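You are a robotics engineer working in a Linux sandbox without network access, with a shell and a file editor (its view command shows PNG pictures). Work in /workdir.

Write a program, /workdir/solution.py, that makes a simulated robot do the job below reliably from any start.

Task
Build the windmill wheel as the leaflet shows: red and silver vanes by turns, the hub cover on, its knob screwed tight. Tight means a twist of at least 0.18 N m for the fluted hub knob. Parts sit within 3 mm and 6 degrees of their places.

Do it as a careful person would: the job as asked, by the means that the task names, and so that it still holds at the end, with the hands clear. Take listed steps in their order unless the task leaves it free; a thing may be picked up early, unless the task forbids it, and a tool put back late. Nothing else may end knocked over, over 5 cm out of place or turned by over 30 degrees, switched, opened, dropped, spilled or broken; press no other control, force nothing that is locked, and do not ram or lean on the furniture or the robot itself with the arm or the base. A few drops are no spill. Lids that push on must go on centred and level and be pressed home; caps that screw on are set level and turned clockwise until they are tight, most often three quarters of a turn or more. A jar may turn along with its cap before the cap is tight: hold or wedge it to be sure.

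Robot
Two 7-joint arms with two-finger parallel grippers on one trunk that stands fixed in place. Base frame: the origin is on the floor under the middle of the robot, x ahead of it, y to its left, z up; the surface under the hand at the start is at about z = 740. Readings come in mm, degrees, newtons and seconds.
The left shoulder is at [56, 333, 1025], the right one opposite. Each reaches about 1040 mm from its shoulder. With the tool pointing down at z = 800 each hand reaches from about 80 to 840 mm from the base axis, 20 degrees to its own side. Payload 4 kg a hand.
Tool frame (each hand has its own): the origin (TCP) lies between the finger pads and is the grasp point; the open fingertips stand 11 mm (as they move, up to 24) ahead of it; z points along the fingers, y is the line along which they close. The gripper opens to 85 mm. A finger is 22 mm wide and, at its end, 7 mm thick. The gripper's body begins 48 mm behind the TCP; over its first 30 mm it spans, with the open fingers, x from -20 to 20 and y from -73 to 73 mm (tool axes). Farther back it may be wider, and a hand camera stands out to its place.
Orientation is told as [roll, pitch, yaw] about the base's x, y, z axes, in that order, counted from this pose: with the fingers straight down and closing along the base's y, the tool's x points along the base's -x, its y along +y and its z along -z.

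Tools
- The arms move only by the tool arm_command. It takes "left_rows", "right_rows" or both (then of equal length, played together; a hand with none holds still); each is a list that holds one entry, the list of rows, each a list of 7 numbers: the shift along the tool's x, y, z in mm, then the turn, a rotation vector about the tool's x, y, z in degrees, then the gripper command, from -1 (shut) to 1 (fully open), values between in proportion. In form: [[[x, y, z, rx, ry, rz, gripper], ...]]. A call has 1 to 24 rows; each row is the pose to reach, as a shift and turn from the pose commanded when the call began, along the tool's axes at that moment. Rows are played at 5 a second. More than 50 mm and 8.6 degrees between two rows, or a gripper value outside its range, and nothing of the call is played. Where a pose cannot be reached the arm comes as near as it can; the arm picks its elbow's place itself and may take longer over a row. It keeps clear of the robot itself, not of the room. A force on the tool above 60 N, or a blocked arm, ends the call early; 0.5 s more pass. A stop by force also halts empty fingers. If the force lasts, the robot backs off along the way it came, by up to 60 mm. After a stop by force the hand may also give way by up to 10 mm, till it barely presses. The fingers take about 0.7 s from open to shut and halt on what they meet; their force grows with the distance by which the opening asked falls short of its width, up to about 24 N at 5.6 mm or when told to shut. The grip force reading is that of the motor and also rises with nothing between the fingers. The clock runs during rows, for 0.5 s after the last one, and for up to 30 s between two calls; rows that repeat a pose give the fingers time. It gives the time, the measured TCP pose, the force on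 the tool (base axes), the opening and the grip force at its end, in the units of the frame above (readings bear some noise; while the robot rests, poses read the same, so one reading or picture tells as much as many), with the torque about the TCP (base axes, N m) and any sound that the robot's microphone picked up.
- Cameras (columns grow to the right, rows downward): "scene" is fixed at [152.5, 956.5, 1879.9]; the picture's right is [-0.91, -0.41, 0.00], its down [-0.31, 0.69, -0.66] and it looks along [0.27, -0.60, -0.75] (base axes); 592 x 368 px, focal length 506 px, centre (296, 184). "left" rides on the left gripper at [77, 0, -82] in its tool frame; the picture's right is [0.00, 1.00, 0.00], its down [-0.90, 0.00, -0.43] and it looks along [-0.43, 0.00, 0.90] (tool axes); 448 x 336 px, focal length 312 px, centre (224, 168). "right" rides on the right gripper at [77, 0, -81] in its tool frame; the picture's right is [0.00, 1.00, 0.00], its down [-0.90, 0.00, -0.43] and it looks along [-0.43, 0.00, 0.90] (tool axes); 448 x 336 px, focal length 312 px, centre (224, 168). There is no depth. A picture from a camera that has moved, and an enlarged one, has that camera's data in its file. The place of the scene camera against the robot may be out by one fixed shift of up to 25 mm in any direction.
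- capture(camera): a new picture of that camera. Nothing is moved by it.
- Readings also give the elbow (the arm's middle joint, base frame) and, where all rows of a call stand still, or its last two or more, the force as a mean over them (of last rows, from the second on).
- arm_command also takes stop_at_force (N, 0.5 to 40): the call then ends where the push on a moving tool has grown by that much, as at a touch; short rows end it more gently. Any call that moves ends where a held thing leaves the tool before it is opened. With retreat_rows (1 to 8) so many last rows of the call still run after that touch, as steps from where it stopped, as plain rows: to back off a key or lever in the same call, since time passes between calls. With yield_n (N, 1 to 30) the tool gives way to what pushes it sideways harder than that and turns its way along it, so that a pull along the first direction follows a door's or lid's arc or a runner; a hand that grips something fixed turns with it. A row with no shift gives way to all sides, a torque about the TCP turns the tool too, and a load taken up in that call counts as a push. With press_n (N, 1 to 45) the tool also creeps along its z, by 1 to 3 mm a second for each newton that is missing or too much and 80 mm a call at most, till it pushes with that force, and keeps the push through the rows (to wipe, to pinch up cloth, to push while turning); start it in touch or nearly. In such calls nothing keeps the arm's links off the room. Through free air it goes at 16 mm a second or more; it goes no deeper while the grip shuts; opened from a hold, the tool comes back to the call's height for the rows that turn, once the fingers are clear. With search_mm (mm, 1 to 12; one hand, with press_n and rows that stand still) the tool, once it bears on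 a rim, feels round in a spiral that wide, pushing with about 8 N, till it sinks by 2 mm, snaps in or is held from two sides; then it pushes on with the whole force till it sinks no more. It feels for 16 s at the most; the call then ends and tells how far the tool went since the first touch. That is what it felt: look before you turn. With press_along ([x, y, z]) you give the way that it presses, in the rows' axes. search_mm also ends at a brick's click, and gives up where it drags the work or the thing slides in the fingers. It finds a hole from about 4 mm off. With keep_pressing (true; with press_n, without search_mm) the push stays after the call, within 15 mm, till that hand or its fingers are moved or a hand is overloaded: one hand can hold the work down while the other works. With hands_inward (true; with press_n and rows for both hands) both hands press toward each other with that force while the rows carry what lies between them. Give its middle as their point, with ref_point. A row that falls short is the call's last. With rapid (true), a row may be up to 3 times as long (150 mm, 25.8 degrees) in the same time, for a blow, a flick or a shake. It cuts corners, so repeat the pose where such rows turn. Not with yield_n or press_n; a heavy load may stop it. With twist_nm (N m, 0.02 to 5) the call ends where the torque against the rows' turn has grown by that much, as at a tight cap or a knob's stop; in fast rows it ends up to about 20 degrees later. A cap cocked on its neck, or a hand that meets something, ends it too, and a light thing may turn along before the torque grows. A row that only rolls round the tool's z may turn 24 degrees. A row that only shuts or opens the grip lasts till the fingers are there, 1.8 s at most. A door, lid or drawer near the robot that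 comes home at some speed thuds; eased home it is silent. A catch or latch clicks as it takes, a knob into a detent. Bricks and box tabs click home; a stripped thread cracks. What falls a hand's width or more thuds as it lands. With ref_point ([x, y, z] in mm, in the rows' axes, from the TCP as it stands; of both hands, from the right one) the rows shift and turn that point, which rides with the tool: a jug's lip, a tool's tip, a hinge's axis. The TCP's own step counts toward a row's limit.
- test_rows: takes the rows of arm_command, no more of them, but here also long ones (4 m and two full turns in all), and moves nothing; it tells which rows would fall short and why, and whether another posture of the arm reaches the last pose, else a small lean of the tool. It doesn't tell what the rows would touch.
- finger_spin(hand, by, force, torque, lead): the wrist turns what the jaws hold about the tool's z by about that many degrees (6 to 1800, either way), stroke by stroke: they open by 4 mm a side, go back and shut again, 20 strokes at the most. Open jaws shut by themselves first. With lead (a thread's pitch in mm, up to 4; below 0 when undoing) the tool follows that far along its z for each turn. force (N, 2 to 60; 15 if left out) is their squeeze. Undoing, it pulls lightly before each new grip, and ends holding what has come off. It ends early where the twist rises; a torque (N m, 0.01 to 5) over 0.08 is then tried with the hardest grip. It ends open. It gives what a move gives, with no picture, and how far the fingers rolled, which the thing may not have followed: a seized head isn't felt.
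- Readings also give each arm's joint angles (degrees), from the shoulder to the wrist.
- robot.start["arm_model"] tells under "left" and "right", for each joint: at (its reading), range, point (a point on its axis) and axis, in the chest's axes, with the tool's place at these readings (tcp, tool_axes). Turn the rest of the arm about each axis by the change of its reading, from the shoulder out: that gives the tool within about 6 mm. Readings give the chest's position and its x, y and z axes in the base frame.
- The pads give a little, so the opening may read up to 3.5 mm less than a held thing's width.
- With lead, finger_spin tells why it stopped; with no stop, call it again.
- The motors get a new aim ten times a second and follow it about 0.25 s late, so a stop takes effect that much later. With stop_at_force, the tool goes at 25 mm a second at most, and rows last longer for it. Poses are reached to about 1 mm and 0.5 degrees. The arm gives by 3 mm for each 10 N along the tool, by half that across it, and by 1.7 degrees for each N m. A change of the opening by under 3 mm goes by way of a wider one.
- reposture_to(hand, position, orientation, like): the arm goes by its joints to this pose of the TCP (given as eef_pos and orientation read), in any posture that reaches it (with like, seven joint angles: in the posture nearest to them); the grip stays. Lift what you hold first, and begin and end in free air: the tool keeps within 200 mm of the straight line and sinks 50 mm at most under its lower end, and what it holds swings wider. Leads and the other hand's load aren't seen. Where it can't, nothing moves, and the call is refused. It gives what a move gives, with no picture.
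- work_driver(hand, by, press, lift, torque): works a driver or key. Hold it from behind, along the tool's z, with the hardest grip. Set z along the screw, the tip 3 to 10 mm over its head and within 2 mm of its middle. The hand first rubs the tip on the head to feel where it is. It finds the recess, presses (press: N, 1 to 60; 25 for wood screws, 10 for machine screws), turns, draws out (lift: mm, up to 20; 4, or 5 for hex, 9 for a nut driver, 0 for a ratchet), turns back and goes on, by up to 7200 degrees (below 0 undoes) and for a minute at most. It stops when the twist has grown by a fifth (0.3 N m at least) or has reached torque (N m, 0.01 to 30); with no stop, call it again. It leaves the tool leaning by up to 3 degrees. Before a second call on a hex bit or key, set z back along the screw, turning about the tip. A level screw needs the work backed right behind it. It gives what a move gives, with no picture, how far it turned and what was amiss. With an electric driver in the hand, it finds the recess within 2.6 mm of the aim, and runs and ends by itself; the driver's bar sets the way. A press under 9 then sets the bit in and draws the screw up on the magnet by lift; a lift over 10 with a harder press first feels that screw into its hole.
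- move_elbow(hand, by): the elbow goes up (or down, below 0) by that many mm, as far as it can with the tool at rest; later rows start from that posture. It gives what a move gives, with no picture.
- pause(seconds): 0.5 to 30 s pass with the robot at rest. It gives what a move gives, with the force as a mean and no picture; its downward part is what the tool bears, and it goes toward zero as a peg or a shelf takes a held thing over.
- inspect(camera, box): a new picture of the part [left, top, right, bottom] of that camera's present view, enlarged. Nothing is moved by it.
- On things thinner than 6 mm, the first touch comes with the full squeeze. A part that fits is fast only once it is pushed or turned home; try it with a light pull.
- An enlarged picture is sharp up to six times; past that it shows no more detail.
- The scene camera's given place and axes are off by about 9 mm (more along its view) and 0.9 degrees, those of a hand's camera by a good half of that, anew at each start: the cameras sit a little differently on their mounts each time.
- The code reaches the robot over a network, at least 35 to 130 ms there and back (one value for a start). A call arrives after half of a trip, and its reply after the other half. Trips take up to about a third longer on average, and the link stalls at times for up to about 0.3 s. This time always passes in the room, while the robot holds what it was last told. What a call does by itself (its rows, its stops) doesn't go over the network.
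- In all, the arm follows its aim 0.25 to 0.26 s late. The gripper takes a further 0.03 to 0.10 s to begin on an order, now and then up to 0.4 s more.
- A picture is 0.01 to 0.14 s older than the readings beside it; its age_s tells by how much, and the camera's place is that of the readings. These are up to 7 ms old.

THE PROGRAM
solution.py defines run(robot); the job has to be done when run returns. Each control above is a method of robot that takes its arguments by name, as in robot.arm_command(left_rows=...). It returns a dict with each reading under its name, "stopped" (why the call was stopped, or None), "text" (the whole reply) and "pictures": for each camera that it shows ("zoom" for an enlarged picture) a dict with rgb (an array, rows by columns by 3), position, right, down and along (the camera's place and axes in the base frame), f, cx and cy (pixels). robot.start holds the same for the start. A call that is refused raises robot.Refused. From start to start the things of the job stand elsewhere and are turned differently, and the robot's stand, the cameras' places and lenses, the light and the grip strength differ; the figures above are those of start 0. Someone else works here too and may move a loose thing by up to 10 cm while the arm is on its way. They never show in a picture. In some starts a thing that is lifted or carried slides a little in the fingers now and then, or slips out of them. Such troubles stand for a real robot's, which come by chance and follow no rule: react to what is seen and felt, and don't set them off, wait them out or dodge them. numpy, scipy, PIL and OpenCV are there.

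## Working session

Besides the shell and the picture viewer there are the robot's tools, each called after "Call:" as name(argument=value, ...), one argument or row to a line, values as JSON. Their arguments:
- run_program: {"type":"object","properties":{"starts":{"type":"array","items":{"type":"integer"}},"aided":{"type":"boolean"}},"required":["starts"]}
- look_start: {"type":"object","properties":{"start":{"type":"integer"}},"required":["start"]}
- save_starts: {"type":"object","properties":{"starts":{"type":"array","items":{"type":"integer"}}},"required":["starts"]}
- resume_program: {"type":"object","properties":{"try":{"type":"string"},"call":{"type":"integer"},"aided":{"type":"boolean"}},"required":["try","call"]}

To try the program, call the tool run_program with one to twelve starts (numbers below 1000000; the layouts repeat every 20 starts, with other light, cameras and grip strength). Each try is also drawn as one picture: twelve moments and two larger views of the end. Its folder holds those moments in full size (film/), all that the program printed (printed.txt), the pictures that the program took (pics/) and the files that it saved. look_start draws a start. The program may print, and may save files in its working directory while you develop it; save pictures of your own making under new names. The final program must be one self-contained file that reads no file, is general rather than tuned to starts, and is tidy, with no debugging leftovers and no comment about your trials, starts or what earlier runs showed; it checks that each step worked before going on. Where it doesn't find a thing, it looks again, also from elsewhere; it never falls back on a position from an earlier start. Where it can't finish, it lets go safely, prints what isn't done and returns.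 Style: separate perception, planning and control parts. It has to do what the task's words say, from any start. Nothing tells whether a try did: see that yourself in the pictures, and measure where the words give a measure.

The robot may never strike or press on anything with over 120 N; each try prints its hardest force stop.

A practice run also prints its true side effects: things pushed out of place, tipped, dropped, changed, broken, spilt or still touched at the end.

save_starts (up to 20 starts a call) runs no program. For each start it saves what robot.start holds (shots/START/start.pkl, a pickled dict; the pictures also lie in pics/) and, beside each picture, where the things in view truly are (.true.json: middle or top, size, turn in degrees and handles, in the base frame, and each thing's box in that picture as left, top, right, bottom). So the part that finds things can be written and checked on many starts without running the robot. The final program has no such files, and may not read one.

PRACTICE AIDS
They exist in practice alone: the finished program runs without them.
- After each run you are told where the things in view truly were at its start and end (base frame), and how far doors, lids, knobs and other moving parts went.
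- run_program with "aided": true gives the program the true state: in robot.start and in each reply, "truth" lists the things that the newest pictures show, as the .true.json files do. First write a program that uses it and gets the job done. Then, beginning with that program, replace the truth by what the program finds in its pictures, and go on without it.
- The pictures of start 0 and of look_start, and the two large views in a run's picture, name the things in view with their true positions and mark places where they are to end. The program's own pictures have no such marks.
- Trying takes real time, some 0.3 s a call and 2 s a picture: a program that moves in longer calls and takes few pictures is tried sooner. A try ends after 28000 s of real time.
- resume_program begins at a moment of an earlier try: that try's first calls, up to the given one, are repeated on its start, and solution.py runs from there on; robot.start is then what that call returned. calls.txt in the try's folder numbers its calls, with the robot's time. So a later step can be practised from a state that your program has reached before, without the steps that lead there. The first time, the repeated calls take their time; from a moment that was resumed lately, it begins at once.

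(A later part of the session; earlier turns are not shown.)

```bash
cd /workdir && cat src/3_perception.py
```

```text
# =============================================================================
# Perception
# =============================================================================

# How far a fitted pose may stray from its first guess, in the part's own axes:
# three shifts, then three turns.
ON_TABLE = (30, 30, 0.3, 0.1, 0.1, 20)
UNCALIBRATED = (30, 30, 12, 1.5, 1.5, 20)
LYING = (15, 15, 4, 8, 8, 20)
SEATED = (3, 3, 0.4, 0.4, 0.4, 3)
IN_FINGERS = (0.4, 0.7, 4, 0.7, 8, 0.7)  # in the tool's axes

FAINT_EDGE = {DARK: 0.03, BRIGHT: 0.015, GREY: 0.003, RED: 0.02, WOOD: 0.015, BROWN: 0.015}
DIRECTIONS = 16
TABLE_DEPTH, TABLE_WIDTH = (200, 1050), (-760, 760)  # the part of the room that is searched
TABLE_CELLS = KDTree(grid(np.arange(*TABLE_DEPTH, 4), np.arange(*TABLE_WIDTH, 4), [TABLE]))

Matches = namedtuple("Matches", "view points tones pixels normals weights offsets")
Sighting = namedtuple("Sighting", "shape pose support count")


def white_balanced(rgb):
    """The picture without its colour cast, judged by the things that are nearly grey."""
    pixels = rgb[::4, ::4].reshape(-1, 3) + 1
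    cast = np.ones(3)
    for limit in (0.4, 0.15):
        lightness = pixels.mean(1)
        grey = (np.ptp(pixels / cast, axis=1) < limit * lightness) & (lightness > 45)
        if grey.sum() > 200:
            cast = np.median(pixels[grey] / lightness[grey, None], axis=0)
    return (rgb / cast).astype(np.float32)


class View:
    """A picture of a hand camera, with the fingers that stand in it."""

    def __init__(self, picture, mount, fingers):
        axes = np.column_stack([picture[key] for key in ("right", "down", "along")])
        self.reported = make_pose(picture["position"], Rotation.from_matrix(axes).as_matrix())
        self.pose = self.reported @ mount
        self.fingers = fingers
        self.focal = picture["f"]
        self.centre = np.array([picture["cx"], picture["cy"]]) - 0.5
        red, green, blue = cv2.split(white_balanced(np.asarray(picture["rgb"], np.float32)))
        self.size = np.array(red.shape[::-1])
        self.channels = [cv2.GaussianBlur(channel, (0, 0), blur) for channel, blur in
                         (((red + green + blue) / 3, 0.7), (red - green, 1.0), (green - blue, 1.0))]
        self.level = cv2.GaussianBlur(self.channels[LIGHTNESS], (0, 0), 3) + 15
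        self.gradients = [[cv2.Scharr(channel, -1, *order, scale=1 / 32)
                           for order in ((1, 0), (0, 1))] for channel in self.channels]
        self.grain = [np.median(np.hypot(*gradient)) for gradient in self.gradients]
        self.edge_maps = {}

    @property
    def eye(self):
        return place(self.pose)

    @cached_property
    def tone_masks(self):
        lightness, redness, yellowness = self.channels
        redness, yellowness = redness / (lightness + 15), yellowness / (lightness + 15)
        grey = np.hypot(redness, yellowness) < 0.2
        light = np.percentile(lightness, 80)
        masks = {DARK: grey & (lightness < 0.6 * light), BRIGHT: grey & (lightness > 0.7 * light),
                 GREY: grey, RED: (redness > 0.3) & (redness > 2 * yellowness),
                 WOOD: (yellowness > 0.13) & (redness > 0.04) & (redness < 1.08 * yellowness),
                 BROWN: (yellowness > 0.1) & (redness > yellowness) & (redness < 2.5 * yellowness)}
        return np.array([masks[tone] for tone in range(len(TONES))])

    @cached_property
    def plain(self):
        """Where the picture is grey and has no edge."""
        slope = np.hypot(*self.gradients[LIGHTNESS])
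        return self.tone_masks[GREY] & (slope < 0.025 * self.level + 2 * self.grain[LIGHTNESS])

    def pixels_of(self, camera_points):
        depth = np.maximum(camera_points[..., 2:], 1e-3)
        return self.centre + self.focal * camera_points[..., :2] / depth

    def project(self, points, poses):
        """Where points of a part show, for one pose of it or for a stack of poses."""
        local = inv(self.pose) @ poses
        turned = points @ local[..., :3, :3].swapaxes(-1, -2)
        return self.pixels_of(turned + local[..., None, :3, 3])

    def scale_at(self, point):
        """Pixels to the mm."""
        return self.focal / max(apply(inv(self.pose), point)[2], 60)

    def covers(self, pixels, border=3):
        return np.all((pixels >= border) & (pixels < self.size - border - 1), axis=-1)

    def shows(self, points):
        return self.covers(self.project(points, np.eye(4))) & self.unhidden(points, [])

    def indices(self, pixels):
        whole = np.clip(pixels + 0.5, 0, self.size - 1).astype(int)
        return whole[..., 1], whole[..., 0]

    def unhidden(self, points, others):
        return ~np.any([thing.hides(self.eye, points, 1.5) for thing in (self.fingers, *others)], 0)

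    def outline(self, edges, poses):
        """The edges' pixels and outward directions, and which of them form the outline."""
        local = inv(self.pose) @ poses
        sight = inv(local)[..., None, :3, 3] - edges.points
        across = np.cross(sight, edges.along)
        across *= np.sign(dot(across, edges.face + edges.side))[..., None]
        normals = unit(across @ local[..., :2, :3].swapaxes(-1, -2))
        pixels = self.project(edges.points, poses)
        shown = dot(sight, edges.face) * dot(sight, edges.side) < 0
        return pixels, normals, shown & self.covers(pixels)

    def edge_strength(self, tone, dx, dy, level, normal):
        """The slope across an edge of this tone, and the trust in it from 0 to 1."""
        channel, sign = TONES[tone]
        slope = -(dx * normal[0] + dy * normal[1])
        slope = sign * slope if sign else np.abs(slope)
        clear = np.maximum(slope - 1.2 * np.abs(dx * normal[1] - dy * normal[0]), 0) ** 2
        return slope, clear / (clear + (FAINT_EDGE[tone] * level + self.grain[channel]) ** 2)

    def edge_profiles(self, tones, probes, normals):
        slopes, trust = np.zeros((2, *probes.shape[:2]))
        for tone in np.unique(tones):
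            rows = tones == tone
            where = [probes[rows, :, 1], probes[rows, :, 0]]
            sampled = [map_coordinates(image, where, order=2, prefilter=False, mode="nearest")
                       for image in (*self.gradients[TONES[tone][0]], self.level)]
            slopes[rows], trust[rows] = self.edge_strength(tone, *sampled, normals[rows].T[..., None])
        return slopes, trust

    def edge_map(self, tone, slack):
        """For each direction, the trust in the best edge within `slack` pixels."""
        if (tone, slack) not in self.edge_maps:
            disc = cv2.getStructuringElement(cv2.MORPH_ELLIPSE, (2 * slack + 1,) * 2)
            layers = []
            for normal in heading(np.arange(DIRECTIONS) * 360 / DIRECTIONS).astype(np.float32):
                _, trust = self.edge_strength(tone, *self.gradients[TONES[tone][0]], self.level, normal)
                layers.append(cv2.GaussianBlur(cv2.dilate(trust, disc), (0, 0), slack / 2))
            self.edge_maps[tone, slack] = np.array(layers, np.float16)
        return self.edge_maps[tone, slack]


def match_edges(view, thing, others, reach):
    """Looks for the picture's edge within `reach` pixels of each point of the outline."""
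    edges, points = thing.shape.edges, thing.points
    pixels, normals, shown = view.outline(edges, thing.pose)
    shown[shown] = (view.unhidden(points[shown], others)
                    & ~thing.hides(view.eye, points[shown], -0.7))
    pixels, normals = pixels[shown], normals[shown]
    steps = np.arange(-np.ceil(reach) - 1, np.ceil(reach) + 1.1, 0.5)
    probes = pixels[:, None] + steps[:, None] * normals[:, None]
    slopes, trust = view.edge_profiles(edges.tone[shown], probes, normals)
    before, middle, after = slopes[:, :-2], slopes[:, 1:-1], slopes[:, 2:]
    steps, trust = steps[1:-1], trust[:, 1:-1] * ((middle > before) & (middle >= after))
    merit = trust * np.sqrt(np.abs(middle)) * np.exp(-(steps / reach) ** 2)
    best = np.arange(len(pixels)), merit.argmax(1)
    peak = (after - before)[best] / (np.abs(2 * middle - before - after)[best] + 1e-9)
    offsets = steps[best[1]] + 0.25 * np.clip(peak, -1, 1)
    return Matches(view, edges.points[shown], edges.tone[shown],
                   pixels + offsets[:, None] * normals, normals, trust[best], offsets)


def edge_errors(matches, camera, pose, tolerance):
    """How far the outline is off its matches; what exceeds the tolerance counts ever less."""
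    pixels = matches.view.pixels_of(apply(inv(camera) @ pose, matches.points))
    errors = dot(pixels - matches.pixels, matches.normals) / tolerance
    return np.sign(errors) * np.sqrt(matches.weights * np.log1p(errors ** 2))


def nudged(pose, change):
    return pose @ shift(*change[:3]) @ turn(change[3:])


def support_of(matches, slack=1.5):
    """The share of the outline that the picture bears out."""
    borne_out = matches.weights * np.exp(-(matches.offsets / slack) ** 2)
    return borne_out.sum() / max(len(borne_out), 1)


def fit(shape, guess, views, others, spread, reach=6.0, offset=np.eye(4)):
    """Fits a shape's outline to the pictures, from a guess that is good to `reach` mm.

    With an offset, the guess is the pose of what carries the shape.
    """
    change = np.zeros(6)
    scales = [view.scale_at(place(guess @ offset)) for view in views]

    def matches_within(mm):
        thing = Thing(shape, nudged(guess, change) @ offset)
        return [match_edges(view, thing, others, max(mm * scale, 2.0))
                for view, scale in zip(views, scales)]

    def errors(trial, found, tolerance):
        pose = nudged(guess, trial) @ offset
        return np.concatenate([trial / spread,
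                               *(edge_errors(m, m.view.pose, pose, tolerance) for m in found)])

    for mm in reach * np.array([1, 0.7, 0.4, 0.2, 0]):
        change = least_squares(errors, change, method="lm", ftol=1e-4, max_nfev=120,
                               args=(matches_within(mm), 0.6 + mm * max(scales) / 4)).x
    worst = min(matches_within(0), key=support_of)
    return Sighting(shape, nudged(guess, change) @ offset, support_of(worst), len(worst.points))


def best_fit(shape, guess, views, others, spread, offset=np.eye(4)):
    """The best of a narrow fit and wider ones."""
    return max((fit(shape, guess, views, others, spread, reach, offset) for reach in (2, 5, 10)),
               key=lambda sighting: sighting.support)


def colour_scores(view, shape, poses):
    """For each pose, the share of the shape's spots that have their colour."""
    points, tones = (np.array(column) for column in zip(*shape.spots))
    pixels = view.project(points, poses)
    return np.mean(view.tone_masks[(tones, *view.indices(pixels))] & view.covers(pixels), axis=1)


def outline_scores(view, shape, poses, slack):
    """For each pose, how much of the outline has a fitting edge nearby."""
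    edges = shape.sparse_edges
    pixels, normals, shown = view.outline(edges, poses)
    angles = np.arctan2(normals[..., 1], normals[..., 0]) * DIRECTIONS / (2 * np.pi)
    where = np.array([np.round(angles).astype(int) % DIRECTIONS, *view.indices(pixels)])
    trust = np.zeros(shown.shape)
    for tone in np.unique(edges.tone):
        columns = edges.tone == tone
        trust[:, columns] = view.edge_map(tone, slack)[tuple(where[:, :, columns])]
    return np.sum(trust * shown, axis=1) / (shown.sum(1) + 10)


def search(view, shape, places, turns, others, spread, step, tries=4):
    """Tries the shape at every place in every turn and fits the most promising poses."""
    poses = [np.empty((0, 4, 4))]
    for axes in turns:
        trials = np.tile(axes, (len(places), 1, 1))
        trials[:, :3, 3] += places
        poses.append(trials[colour_scores(view, shape, trials) >= shape.spot_share])
    poses = np.concatenate(poses)
    if not len(poses):
        return []
    slack = int(np.ceil(0.8 * step * view.scale_at(np.median(poses[:, :3, 3], axis=0))))
    scores = np.concatenate([outline_scores(view, shape, poses[i:i + 2000], slack)
                             for i in range(0, len(poses), 2000)])
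    sightings = []
    while len(sightings) < tries and scores.max() > 0.25:
        guess = poses[scores.argmax()]
        scores[norm(poses[:, :2, 3] - guess[:2, 3], axis=1) < 20] = 0
        sightings.append(fit(shape, guess, [view], others, spread, 2 * step))
    return sorted(sightings, key=lambda sighting: -sighting.support)


def convincing(sighting, support=0.68):
    return sighting.support >= support and sighting.count >= 35


def places_in(view, shape, step, heights):
    """The places over the table at which the shape would show in the picture."""
    places = grid(np.arange(*TABLE_DEPTH, step), np.arange(*TABLE_WIDTH, step), heights)
    pixels = view.project(places + 20 * Z, np.eye(4))
    shown = view.covers(pixels, -150 if shape is LEAFLET else 0)
    if shape in VANES or shape is KNOB:
        shown &= view.tone_masks[shape.spots[0][1]][view.indices(pixels)]
    return places[shown]


def find_wheel(view, shape, spread):
    turns = [turn(yaw * Z) for yaw in np.arange(0, shape.period, 4.5)]
    sightings = search(view, shape, places_in(view, shape, 8, [TABLE]), turns, [], spread, 8, 2)
    return next((s for s in sightings if convincing(s, 0.5) and s.count > 180), None)


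def find_leaflet(view):
    places = places_in(view, LEAFLET, 10, [TABLE])
    turns = [turn(yaw * Z) for yaw in range(-24, 25, 4)]
    sightings = search(view, LEAFLET, places[places[:, 0] > 550], turns, [], ON_TABLE, 10, 2)
    return next((sighting for sighting in sightings if convincing(sighting, 0.4)), None)


def find_parts(view, shape, others):
    """All the loose parts of this shape that the picture shows, the clearest first."""
    step = {COVER: 6, KNOB: 3}.get(shape, 4)
    places = places_in(view, shape, step, [TRAY_FLOOR])
    places = places[view.unhidden(places + 20 * Z, others)]
    turns = [turn(yaw * Z) for yaw in (range(0, 360, 5) if shape in VANES else [0])]
    sightings = search(view, shape, places, turns, others, LYING, step, 6 if shape in VANES else 3)
    return [sighting for sighting in sightings if convincing(sighting)]


def calibrate(views, wheel_poses):
    """Finds how the camera sits on its mount from the wheel's pose in several pictures.

    Returns the correction, the wheel's pose and the worst picture's error in pixels.
    """
    first = level_pose((*wheel_poses[0][:2, 3], TABLE), yaw_of(wheel_poses[0]))
    found = [match_edges(view, Thing(WHEEL, turned_like(pose, first, WHEEL.period)), [], 2.0)
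             for view, pose in zip(views, wheel_poses)]
    spread = np.array([8, 8, 12, 1, 1, 1, *ON_TABLE])

    def picture_errors(trial, tolerance):
        mount, wheel = nudged(np.eye(4), trial[:6]), nudged(first, trial[6:])
        return [edge_errors(m, m.view.reported @ mount, wheel, tolerance) for m in found]

    change = np.zeros(12)
    for tolerance in (20, 4, 1, 0.5):
        change = least_squares(lambda t: np.concatenate([t / spread, *picture_errors(t, tolerance)]),
                               change, method="lm").x
    worst = max(np.median(np.abs(errors)) for errors in picture_errors(change, 1.0))
    return nudged(np.eye(4), change[:6]), nudged(first, change[6:]), worst


@dataclass(eq=False)
class Seat:
    """The place of one part in the wheel."""
    shape: Shape
    offset: np.ndarray
    entry: float  # how far above its seat the part first meets the wheel
    filled: bool = False


class Scene:
    """What is known of the things on the table."""

    def __init__(self):
        self.wheel = self.leaflet = None
        self.wheel_lost = False
        self.loose = []
        self.landmarks = np.empty((0, 3))  # where things have lain, so that there is table
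        self.bare = np.zeros(len(TABLE_CELLS.data), bool)
        pocket = shift(POCKET_MIDDLE, 0, POCKET_FLOOR)
        self.seats = [Seat(VANES[k % 2], turn(45 * k * Z) @ pocket, HUB_TOP - POCKET_FLOOR)
                      for k in range(8)]
        self.seats += [Seat(COVER, shift(0, 0, COVER_SEAT), STUD_TOP - COVER_SEAT),
                       Seat(KNOB, shift(0, 0, THREAD_START), STUD_TOP - THREAD_START)]

    def pose_of(self, seat):
        return self.wheel.pose @ seat.offset

    def open_seats(self, shape):
        return [seat for seat in self.seats if seat.shape is shape and not seat.filled]

    def filled_seats(self):
        return [seat for seat in self.seats if seat.filled]

    def lying(self, shape):
        return [part for part in self.loose if part.shape is shape]

    def is_missing(self, shape):
        return len(self.open_seats(shape)) > len(self.lying(shape))

    def mounted(self, wheel_pose, without=None):
        return [Thing(seat.shape, wheel_pose @ seat.offset) for seat in self.filled_seats()
                if seat is not without]

    def things(self, without=None):
        known = [self.wheel, self.leaflet, *self.loose]
        known += self.mounted(self.wheel.pose, without) if self.wheel else []
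        return [thing for thing in known if thing and thing is not without]

    def is_bare(self, points):
        if self.wheel_lost and norm(points - place(self.wheel.pose), axis=1).min() < 230:
            return False
        return self.bare[TABLE_CELLS.query(points * (1, 1, 0) + TABLE * Z)[1]].all()

    def lift_off(self, part):
        self.loose.remove(part)
        if tilt_of(part.pose) < 4 and part.pose[2, 3] < TRAY_FLOOR + 3:
            self.bare |= part.contains(TABLE_CELLS.data + 12 * Z, 15)

    def forget_near(self, point):
        self.loose = [part for part in self.loose if norm(place(part.pose)[:2] - point[:2]) > 110]

    def take_in(self, view):
        """Learns what a picture from high above shows."""
        if view.shows(self.wheel.points).mean() > 0.8:
            self.locate_wheel(view)
        for shape in reversed(PARTS):
            self.add_parts(view, shape)
        cells = TABLE_CELLS.data
        shown = view.shows(cells)
        self.bare[shown] = view.plain[view.indices(view.project(cells[shown], np.eye(4)))]

    def track_wheel(self, view, in_front=(), guess=None):
        """Measures the wheel anew, provided that it has moved only a little."""
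        guess = self.wheel.pose if guess is None else guess
        for reach in (3, 10):
            others = [*self.mounted(guess), *self.loose, *in_front]
            sighting = fit(WHEEL, guess, [view], others, ON_TABLE, reach)
            self.wheel_lost = not convincing(sighting, 0.55)
            if not self.wheel_lost:
                self.wheel.pose = level_pose((*sighting.pose[:2, 3], TABLE), yaw_of(sighting.pose))
                break
        return not self.wheel_lost

    def locate_wheel(self, view):
        """Measures the wheel anew, wherever it is in a picture from high above."""
        parts = self.mounted(np.eye(4))
        shape = assembly_shape([Thing(WHEEL, np.eye(4)), *parts]) if parts else WHEEL
        if not self.track_wheel(view) and (found := find_wheel(view, shape, ON_TABLE)):
            self.track_wheel(view, guess=turned_like(found.pose, self.wheel.pose, shape.period))
        return not self.wheel_lost

    def add_parts(self, view, shape):
        for sighting in find_parts(view, shape, self.things()) if self.is_missing(shape) else ():
            known = any(distance(sighting.pose, thing.pose) < 12 for thing in self.things(self.wheel))
            if self.is_missing(shape) and not known:
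                self.loose.append(Thing(shape, sighting.pose))
                self.landmarks = np.vstack([self.landmarks, self.loose[-1].points])

    def track_part(self, views, part):
        """Measures a loose part anew; forgets it if it is no longer there."""
        sighting = best_fit(part.shape, part.pose, views, self.things(part), LYING)
        if convincing(sighting, 0.6):
            part.pose = sighting.pose
        else:
            self.loose.remove(part)
            self.add_parts(views[-1], part.shape)
        return part in self.loose

    def check_seat(self, view, seat):
        """Measures a mounted part; one that is not in its seat counts as loose again."""
        target = Thing(seat.shape, self.pose_of(seat))
        level, free = (best_fit(seat.shape, target.pose, [view], self.things(seat), spread)
                       for spread in (SEATED, LYING))
        seat.filled = (level.support > max(free.support - 0.2, 0.45)
                       and norm(Thing(seat.shape, level.pose).middle - target.middle) < 2.5)
        if not seat.filled and convincing(free):
            self.loose.append(Thing(seat.shape, free.pose))
        return seat.filled


def measure_load(view, tool, load):
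    """Where a held part sits in the tool frame, or None if the picture does not tell."""
    best = best_fit(load.shape, tool, [view], [], IN_FINGERS, load.pose)
    return inv(tool) @ best.pose if best.support > 0.45 and best.count > 10 else None
```

```bash
cd /workdir && cat src/4_planning.py src/5_control.py
```

```text
# =============================================================================
# Planning
# =============================================================================

SIDES = {"left": 1, "right": -1}
SHOULDERS = {side: np.array([60, 330 * sign, 1025]) for side, sign in SIDES.items()}
UPPER_ARM, FOREARM, WRIST_TO_TCP = 420.8, 314.4, 309.5
CAMERA_PLACE, CAMERA_TILT = np.array([77, 0, -82]), 25.5
CLEAR_HEIGHT = TABLE + STUD_TOP + 10  # whatever travels stays above this

# How a part is gripped: its width there, the openings for taking it and for
# letting it go, and where the fingertips lie in the part's frame.
Grip = namedtuple("Grip", "width taking leaving tips")
GRIPS = {SILVER_VANE: Grip(14, 30, 20, (-1.5, 0, 12)), RED_VANE: Grip(14, 30, 20, (-1.5, 0, 12)),
         COVER: Grip(33, 52, 46, (0, 0, 7)), KNOB: Grip(31, 48, 46, (0, 0, 10))}

Choice = namedtuple("Choice", "cost tool part")
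NO_CHOICE = Choice(np.inf, None, None)
# `grasp` is the tool as seen from `start`, the part's pose where it lies. Without
# a seat, the part is only to be laid down at a better place.
Transfer = namedtuple("Transfer", "side part start grasp seat")
Screwing = namedtuple("Screwing", "turner grip stroke holder rest")


def other_side(side):
    return "left" if side == "right" else "right"


def tool_pose(position, facing, lean=(0, 0, 0)):
    """Fingers down with the camera toward `facing`, then leant by a rotation vector."""
    return shift(*position) @ turn(lean) @ turn(facing * Z) @ turn(180 * X)


def lean_of(tool):
    return swing(-Z, tool[:3, 2])


def facing_of(tool):
    return yaw_of(turn(-lean_of(tool)) @ tool)


def twist_of(side, tool):
    """How far the camera is turned from facing away from the shoulder."""
    return wrap(facing_of(tool) - bearing(apply(tool, -WRIST_TO_TCP * Z) - SHOULDERS[side]))


def strain(side, tool):
    """How near a pose brings the arm to its limits, elbow up; infinite beyond them."""
    axis = tool[:3, 2]
    wrist = place(tool) - WRIST_TO_TCP * axis - SHOULDERS[side]
    span, out = norm(wrist), norm(wrist[:2])
    if not 280 < span < 724 or out < 130:
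        return np.inf
    slope = (np.arctan2(wrist[2], out)
             - np.arccos((FOREARM ** 2 + span ** 2 - UPPER_ARM ** 2) / (2 * FOREARM * span)))
    outward = wrist * (1, 1, 0) / out
    forearm = np.cos(slope) * outward + np.sin(slope) * Z
    underside = np.sin(slope) * outward - np.cos(slope) * Z
    bend, roll = angle_between(forearm, axis), abs(bearing(forearm @ tool[:3, :3]))
    if axis @ underside < 0.15 or bend > 112 or roll > 168:
        return np.inf
    return max(span - 695, 0) / 20 + max(roll - 140, 0) / 40 + max(30 - bend, 0) / 20


def swivel_of(side, tool, elbow):
    """How far the elbow has swung away from its highest place."""
    wrist = apply(tool, -WRIST_TO_TCP * Z) - SHOULDERS[side]
    return angle_between(np.cross(wrist, elbow - SHOULDERS[side]), np.cross(wrist, Z))


def rest_pose(side):
    return tool_pose((400, 520 * SIDES[side], 960), 0)


def overhead_pose(spot, height, facing):
    """The tool pose that has the camera look straight down on a spot."""
    tool = tool_pose((spot[0], spot[1], TABLE + height), facing) @ turn(CAMERA_TILT * Y)
    return tool @ shift(*-CAMERA_PLACE)


def lowest_point(things):
    return min(thing.points[:, 2].min() for thing in things)


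def is_free(things, obstacles, margin=1.0):
    return not any(thing.touches(obstacle, max(margin, 12 * (obstacle.shape is LEAFLET)))
                   for thing in things for obstacle in obstacles)


def plan_look(scene, spot, height, sides=SIDES, facing=None):
    """The arm and the pose for a picture from above, or None."""
    options = []
    for side, angle in itertools.product(sides, range(-180, 180, 30)):
        tool = overhead_pose(spot, height, angle)
        wanted = -90 * SIDES[side] if facing is None else facing
        cost = strain(side, tool) + abs(wrap(angle - wanted)) / 180 - spot[1] * SIDES[side] / 500
        if cost < np.inf and is_free([Thing(hand_shape(85), tool)], scene.things()):
            options.append((cost, side, tool))
    return min(options, key=lambda option: option[0])[1:] if options else None


def calibration_poses(side, wheel):
    """Poses that show the wheel from near and far, from three sides and off their own axis."""
    for twist, height, offset in ((-80, 150, 35), (0, 190, -10), (90, 250, 40)):
        centre = place(wheel.pose)
        ahead = bearing(centre - SHOULDERS[side])
        facing = ahead + twist * SIDES[side]
        upright = tool_pose(centre + height * Z + offset * heading(facing), facing)
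        leant = (turn_about(centre, lean * heading(ahead - 90)) @ upright for lean in range(0, 36, 3))
        yield from itertools.islice((tool for tool in leant if strain(side, tool) < 0.5), 1)


def pitched_grasp(tips, facing, pitch, width):
    """The tool, pitched about its closing line, with the fingertips' low corner level with `tips`."""
    tool = tool_pose(np.add(tips, 11 * abs(np.sin(np.radians(pitch))) * Z), facing)
    return tool @ turn(pitch * Y) @ shift(0, 0, -fingertip(width))


@lru_cache(maxsize=None)
def holds(shape):
    """The ways to hold a part: the arm, the tool in the part's frame, and how awkward that is."""
    grip = GRIPS[shape]
    facings = (0, 180) if shape in VANES else (0,)
    pitches = (0, 10, -10, 20, -20, 28, -28) if shape in VANES else (0, 12, 24, 36, -12)
    return [(side, pitched_grasp(grip.tips, facing, pitch, grip.width), (pitch / 20) ** 2 + facing / 60)
            for side, facing, pitch in itertools.product(SIDES, facings, pitches)]


def settled_in_fingers(shape, pose):
    """A part's pose in the tool frame once the pads have squared and centred it."""
    tips = apply(pose, GRIPS[shape].tips)
    across = unit(np.cross(pose[:3, 2], X)) if shape not in VANES else pose[:3, 1]
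    squared = turn_about(tips, swing(across, np.sign(across[1]) * Y)) @ pose
    return shift(0, -tips[1], 0) @ squared


def equivalents(shape, pose):
    return [pose @ turn(yaw * Z) for yaw in np.arange(0, 360, shape.period or 22.5)]


def best_choice(side, choices, opening, obstacles):
    """The cheapest choice that the arm reaches from above and that leaves the hand room."""
    rated = [choice._replace(cost=choice.cost + max(strain(side, choice.tool), strain(side, raised(choice.tool, 70))))
             for choice in choices]
    for choice in sorted(rated, key=lambda choice: choice.cost):
        if choice.cost < np.inf and is_free([Thing(hand_shape(opening), choice.tool)], obstacles):
            return choice
    return NO_CHOICE


def taking_pose(shape, tool):
    """The pose, raised as far as needed to keep the fingertips off a tray's rim."""
    if shape is COVER:
        return tool
    fingers = Thing(hand_shape(GRIPS[shape].taking, False), tool)
    return raised(tool, np.clip(TRAY_RIM + 1.5 - lowest_point([fingers]), 0, 4.5))


def taking_choice(scene, side, part, hold):
    """Where the reach asks for it, the pads may meet a vane askew; it rights itself in them."""
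    tips = GRIPS[part.shape].tips
    skews = (0, 6, -6, 12, -12, 20, -20) if part.shape in VANES else (0,)
    choices = [Choice((skew / 7) ** 2 + lift, raised(pose @ turn_about(tips, skew * X) @ hold, lift), pose)
               for pose in equivalents(part.shape, part.pose) for skew in skews for lift in (0, 4)]
    if part.shape not in VANES:
        choices = [c._replace(cost=c.cost + abs(twist_of(side, c.tool)) / 500) for c in choices]
    return best_choice(side, choices, GRIPS[part.shape].taking, scene.things(part))


def leaving_choice(side, shape, hold, goal, obstacles):
    choices = [Choice(abs(twist_of(side, pose @ hold)) / 500, pose @ hold, pose)
               for pose in equivalents(shape, goal)]
    return best_choice(side, choices, GRIPS[shape].leaving, obstacles)


def leaving_costs(scene, seat):
    """For each way to hold the seat's part, how awkward it is to bring it home so."""
    obstacles = [thing for thing in scene.things() if thing not in scene.loose]
    return np.array([cost + leaving_choice(side, seat.shape, hold, scene.pose_of(seat), obstacles).cost
                     for side, hold, cost in holds(seat.shape)])


def in_the_way(scene, part):
    """Whether a loose part lies on the wheel or where a blade is to come."""
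    blades = [Thing(seat.shape, scene.pose_of(seat)) for shape in VANES for seat in scene.open_seats(shape)]
    return (norm(part.points[:, :2] - scene.wheel.pose[:2, 3], axis=1).min() < RING_MIDDLE
            or not is_free([part], blades))


def plan_transfer(scene, shape):
    """Shares out the loose parts of one shape among their seats and picks the next to move."""
    parts, seats = scene.lying(shape), scene.open_seats(shape)
    blockers = [part for part in scene.loose if in_the_way(scene, part)]
    takes = {part: [taking_choice(scene, side, part, hold) for side, hold, _ in holds(part.shape)]
             for part in parts + blockers}

    def transfer(part, seat, extra_costs):
        k = np.argmin([take.cost + extra for take, extra in zip(takes[part], extra_costs)])
        cost, tool, start = takes[part][k]
        if cost + extra_costs[k] < np.inf:
            return Transfer(holds(part.shape)[k][0], part, start, inv(start) @ tool, seat)
        return transfer(part, None, [cost for _, _, cost in holds(part.shape)]) if seat else None

    leaves = np.array([leaving_costs(scene, seat) for seat in seats])
    costs = np.array([[take.cost for take in takes[part]] for part in parts])[:, None] + leaves
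    pairs = zip(*linear_sum_assignment(np.minimum(costs.min(2), 40)))
    options = [transfer(parts[i], seats[j], leaves[j]) for i, j in pairs if parts[i] in blockers
               or is_free([Thing(shape, scene.pose_of(seats[j]))], blockers)]
    options += [transfer(part, None, [cost for _, _, cost in holds(part.shape)])
                for part in blockers if part not in parts]
    return max(filter(None, options), default=None,
               key=lambda option: (option.part in blockers, bool(option.seat), option.part.middle[2]))


def plan_resting(scene, side, part, hold):
    """The tool pose that leaves a held part on bare table, where it can be taken home from."""
    shape, obstacles = part.shape, scene.things()
    costs = np.min([leaving_costs(scene, seat) for seat in scene.open_seats(shape)], axis=0)
    onward = [holds(shape)[k] for k in costs.argsort()[:3]]
    table = Delaunay(np.vstack([scene.landmarks, scene.wheel.points])[:, :2])
    spots = grid(np.arange(*TABLE_DEPTH, 20), np.arange(*TABLE_WIDTH, 20), [TABLE])
    spots = sorted(spots[table.find_simplex(spots[:, :2]) >= 0], key=lambda spot: norm(spot - part.middle))
    for spot, yaw in itertools.product(spots, range(0, 360, 30) if shape in VANES else [0]):
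        laid = Thing(shape, level_pose(spot, yaw))
        if (scene.is_bare(laid.points) and (table.find_simplex(laid.points[:, :2]) >= 0).all()
                and is_free([laid], obstacles, 25)):
            choice = leaving_choice(side, shape, hold, laid.pose, obstacles)
            if choice.cost < 1 and any(taking_choice(scene, next_side, laid, next_hold).cost < 1
                                       for next_side, next_hold, _ in onward):
                return choice.tool
    return None


def viewing_pose(scene, side, tool, thing, aside):
    """A pose like the tool's, above the clear height, that shows all of a thing from close by."""
    hand = hand_shape(85)
    centred = make_pose(thing.middle, tool[:3, :3]) @ shift(-15, 0, -75)
    for share, way in itertools.product((1, 0.6, 0.3, 0), (1, -1, 0)):
        pose = blend(raised(tool, 40), centred, share) @ shift(0, way * aside, 0)
        pose = raised(pose, max(CLEAR_HEIGHT + 15 - lowest_point([Thing(hand, pose)]), 0))
        if strain(side, pose) < np.inf and is_free([Thing(hand, pose)], scene.things()):
            break
    return pose


def plan_screwing(scene):
    """One hand turns the knob while the other rests on the ring between two vanes."""
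    wheel = scene.wheel.pose
    tips = place(wheel) + (KNOB_SEAT + 10) * Z
    leaflet = [scene.leaflet] if scene.leaflet else []
    rests = [wheel @ turn(gap * Z) @ pitched_grasp((RING_MIDDLE - 8, 0, RING_TOP), 180, lean, 0)
             for gap in np.arange(22.5, 360, 45) for lean in (48, 44)]
    plans = []
    for turner in SIDES:
        holder = other_side(turner)
        away = unit(SHOULDERS[holder] - SHOULDERS[turner])
        rest = best_choice(holder, [Choice(tool[:3, 2] @ away, tool, None) for tool in rests], 0,
                           scene.things(scene.wheel))
        if rest.cost == np.inf:
            continue
        for pitch, stroke, facing in itertools.product((0, 12, 24, 36), (135, 90, 45), range(0, 360, 15)):
            grip = pitched_grasp(tips, facing, pitch, GRIPS[KNOB].width)
            sweep = [turn_about(tips, -angle * Z) @ grip for angle in np.arange(0, stroke + 1, 22.5)]
            cost = (rest.cost + pitch / 8 + 270 / stroke + abs(twist_of(turner, sweep[len(sweep) // 2])) / 90
                    + max(strain(turner, raised(tool, 50)) for tool in sweep))
            plans.append((cost, sweep, Screwing(turner, inv(wheel) @ grip, stroke, holder, inv(wheel) @ rest.tool)))
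    for cost, sweep, plan in sorted(plans, key=lambda entry: entry[0]):
        hands = [Thing(hand_shape(GRIPS[KNOB].leaving), tool) for tool in sweep]
        if cost < np.inf and is_free(hands, [Thing(hand_shape(0), wheel @ plan.rest), *leaflet], 8):
            return plan
    return None


def in_rows(path, step=40.0, turn_step=7.5):
    """Poses along a path, given as a function from 0 to 1, that are close enough to be rows."""
    marks = [path(share) for share in np.linspace(0, 1, 9)]
    rate = max(max(distance(a, b) / step, turn_between(a, b) / turn_step) for a, b in zip(marks, marks[1:]))
    count = max(int(np.ceil(8 * rate)), 1)
    return [path((k + 1) / count) for k in range(count)]


def plan_route(side, start, goal, wrist_roll, bodies, obstacles):
    """Rows through free air that keep the wrist within its range, or None.

    `bodies` are the hand and its load in the tool frame. Where the straight way
    is blocked, the route bows up and toward the robot.
    """
    first_twist = wrist_roll + wrap(twist_of(side, start) - wrist_roll)
    ends = np.array([[*place(tool), *lean_of(tool), twist]
                     for tool, twist in ((start, first_twist), (goal, twist_of(side, goal)))])

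    def path(share, bow):
        state = ends[0] + share * (ends[1] - ends[0])
        position = state[:3] + bow * np.sin(np.pi * share)
        return tool_pose(position, state[6] - twist_of(side, tool_pose(position, 0, state[3:6])), state[3:6])

    def placed(tool):
        return [Thing(body.shape, tool @ body.pose) for body in bodies]

    obstacles = [thing for thing in obstacles if is_free(placed(start) + placed(goal), [thing], 5)]
    for bow in (0 * Z, 15 * Z, 40 * Z, 20 * Z - 60 * X, 40 * Z - 120 * X, 100 * Z - 180 * X):
        rows = in_rows(lambda share: path(share, bow))
        if all(is_free(placed(tool), obstacles, 4) for tool in rows):
            return rows
    return None


# =============================================================================
# Control
# =============================================================================

ROWS_PER_CALL = 23


class Setback(Exception):
    """A step did not work and may be tried again; things near `where` may have moved."""

    def __init__(self, message, where=None):
        super().__init__(message)
        self.where = where


class Link:
    """The robot and its latest readings."""

    def __init__(self, robot):
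        self.robot = robot
        self.readings = dict(robot.start)

    def call(self, control, **arguments):
        try:
            reply = getattr(self.robot, control)(**arguments)
        except self.robot.Refused as refusal:
            raise Setback(f"{control} was refused: {refusal}") from refusal
        self.readings.update(reply)
        return reply


class Arm:
    """One arm with its gripper and its camera."""

    def __init__(self, link, side):
        self.link, self.side = link, side
        self.aim = self.pose  # the commanded pose, from which rows count
        self.opening = 85.0
        self.mount = np.eye(4)  # from the camera's reported pose to its true one
        self.load = None  # the held part, in the tool frame

    def reading(self, name):
        return np.asarray(self.link.readings[f"{self.side}_{name}"], float)

    @property
    def pose(self):
        axes = Rotation.from_euler("xyz", self.reading("orientation"), degrees=True).as_matrix()
        return make_pose(self.reading("eef_pos"), axes @ np.diag([-1, 1, -1]))

    @property
    def width(self):
        return float(self.reading("gripper_width"))

    def carried(self):
        return [Thing(self.load.shape, self.pose @ self.load.pose)] if self.load else []

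    def bodies(self):
        hand = Thing(hand_shape(round(max(self.width, self.opening))), np.eye(4))
        return [hand, self.load] if self.load else [hand]

    def look(self):
        picture = self.link.call("capture", camera=self.side)["pictures"][self.side]
        return View(picture, self.mount, Thing(hand_shape(round(self.width), False), self.pose))

    def play(self, poses, **options):
        """Plays poses as rows. Returns whether the arm was stopped on the way."""
        gripper = float(np.clip(self.opening / 42.5 - 1, -1, 1))
        for first in range(0, len(poses), ROWS_PER_CALL):
            batch = poses[first:first + ROWS_PER_CALL]
            rows = [[*place(step).tolist(), *rotation_vector(step).tolist(), gripper]
                    for step in inv(self.aim) @ batch]
            reply = self.link.call("arm_command", **{f"{self.side}_rows": [rows]}, **options)
            astray = distance(batch[-1], self.pose) > 2.5 or turn_between(batch[-1], self.pose) > 1.5
            self.aim = blend(batch[-1], self.pose, 1 if reply["stopped"] or astray else 0.4)
            self.check_load()
            if "out of reach" in reply["text"] and astray:
                raise Setback(f"the {self.side} hand fell short of its aim")
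            if reply["stopped"]:
                return True
        return False

    def check_load(self):
        if self.load and self.width < GRIPS[self.load.shape].width - 5:
            name, self.load = self.load.shape.name, None
            raise Setback(f"the {name} has left the {self.side} hand", place(self.pose))

    def follow(self, poses):
        """Goes through free air and comes to rest."""
        if self.play([*poses, poses[-1]]):
            raise Setback(f"the {self.side} arm was stopped: {self.link.readings['stopped']}")

    def line_to(self, goal, step):
        start = self.aim
        return in_rows(lambda share: blend(start, goal, share), step)

    def move(self, goal, step=20):
        self.follow(self.line_to(goal, step))

    def travel(self, goal, obstacles):
        if swivel_of(self.side, self.pose, self.reading("elbow")) > 45:
            self.link.call("move_elbow", hand=self.side, by=200)
            self.aim = self.pose
        wrist_roll = -SIDES[self.side] * self.reading("joint angles")[6]
        rows = plan_route(self.side, self.aim, goal, wrist_roll, self.bodies(), obstacles)
        if not rows:
            raise Setback(f"the {self.side} hand finds no free way")
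        self.follow(rows)

    def feel_toward(self, goal, force, step=4):
        """Goes slowly until something pushes back. Returns whether something did."""
        return self.play([*self.line_to(goal, step), goal], stop_at_force=force)

    def press(self, poses, force, **options):
        """Plays rows while pushing straight down."""
        down = (self.aim[:3, :3].T @ -Z).tolist()
        stopped = self.play(poses, press_n=force, press_along=down, **options)
        if not stopped:
            self.aim = raised(self.pose, -2 - 0.3 * force)  # the arm gives under the push
        return stopped

    def set_opening(self, opening):
        self.opening = opening
        self.play([self.aim])

    def let_go(self):
        opening, self.load = GRIPS[self.load.shape].leaving, None
        self.set_opening(opening)

    def set_down(self):
        """Lowers the load until it bears on something and lets go. Returns it as it then lies."""
        self.feel_toward(raised(self.aim, TABLE - 3 - lowest_point(self.carried())), 3, step=5)
        part, = self.carried()
        self.let_go()
        return part

    def clear_pose(self, tool, height=CLEAR_HEIGHT):
        """The pose, raised until the hand and its load are above a height."""
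        placed = [Thing(body.shape, tool @ body.pose) for body in self.bodies()]
        return raised(tool, max(height - lowest_point(placed), 0))

    def rise(self, height=CLEAR_HEIGHT):
        goal = self.clear_pose(self.aim, height)
        if distance(goal, self.aim) > 3:
            self.move(goal, 12)

    def twist_about(self, point):
        """The mean torque with which a vertical axis resists a clockwise turn."""
        torques = []
        for _ in range(4):
            self.link.call("pause", seconds=0.5)
            lever = (place(self.pose) - point) / 1000
            torques.append(self.reading("torque") + np.cross(lever, self.reading("contact_force")))
        return np.mean(torques, axis=0)[2]
```

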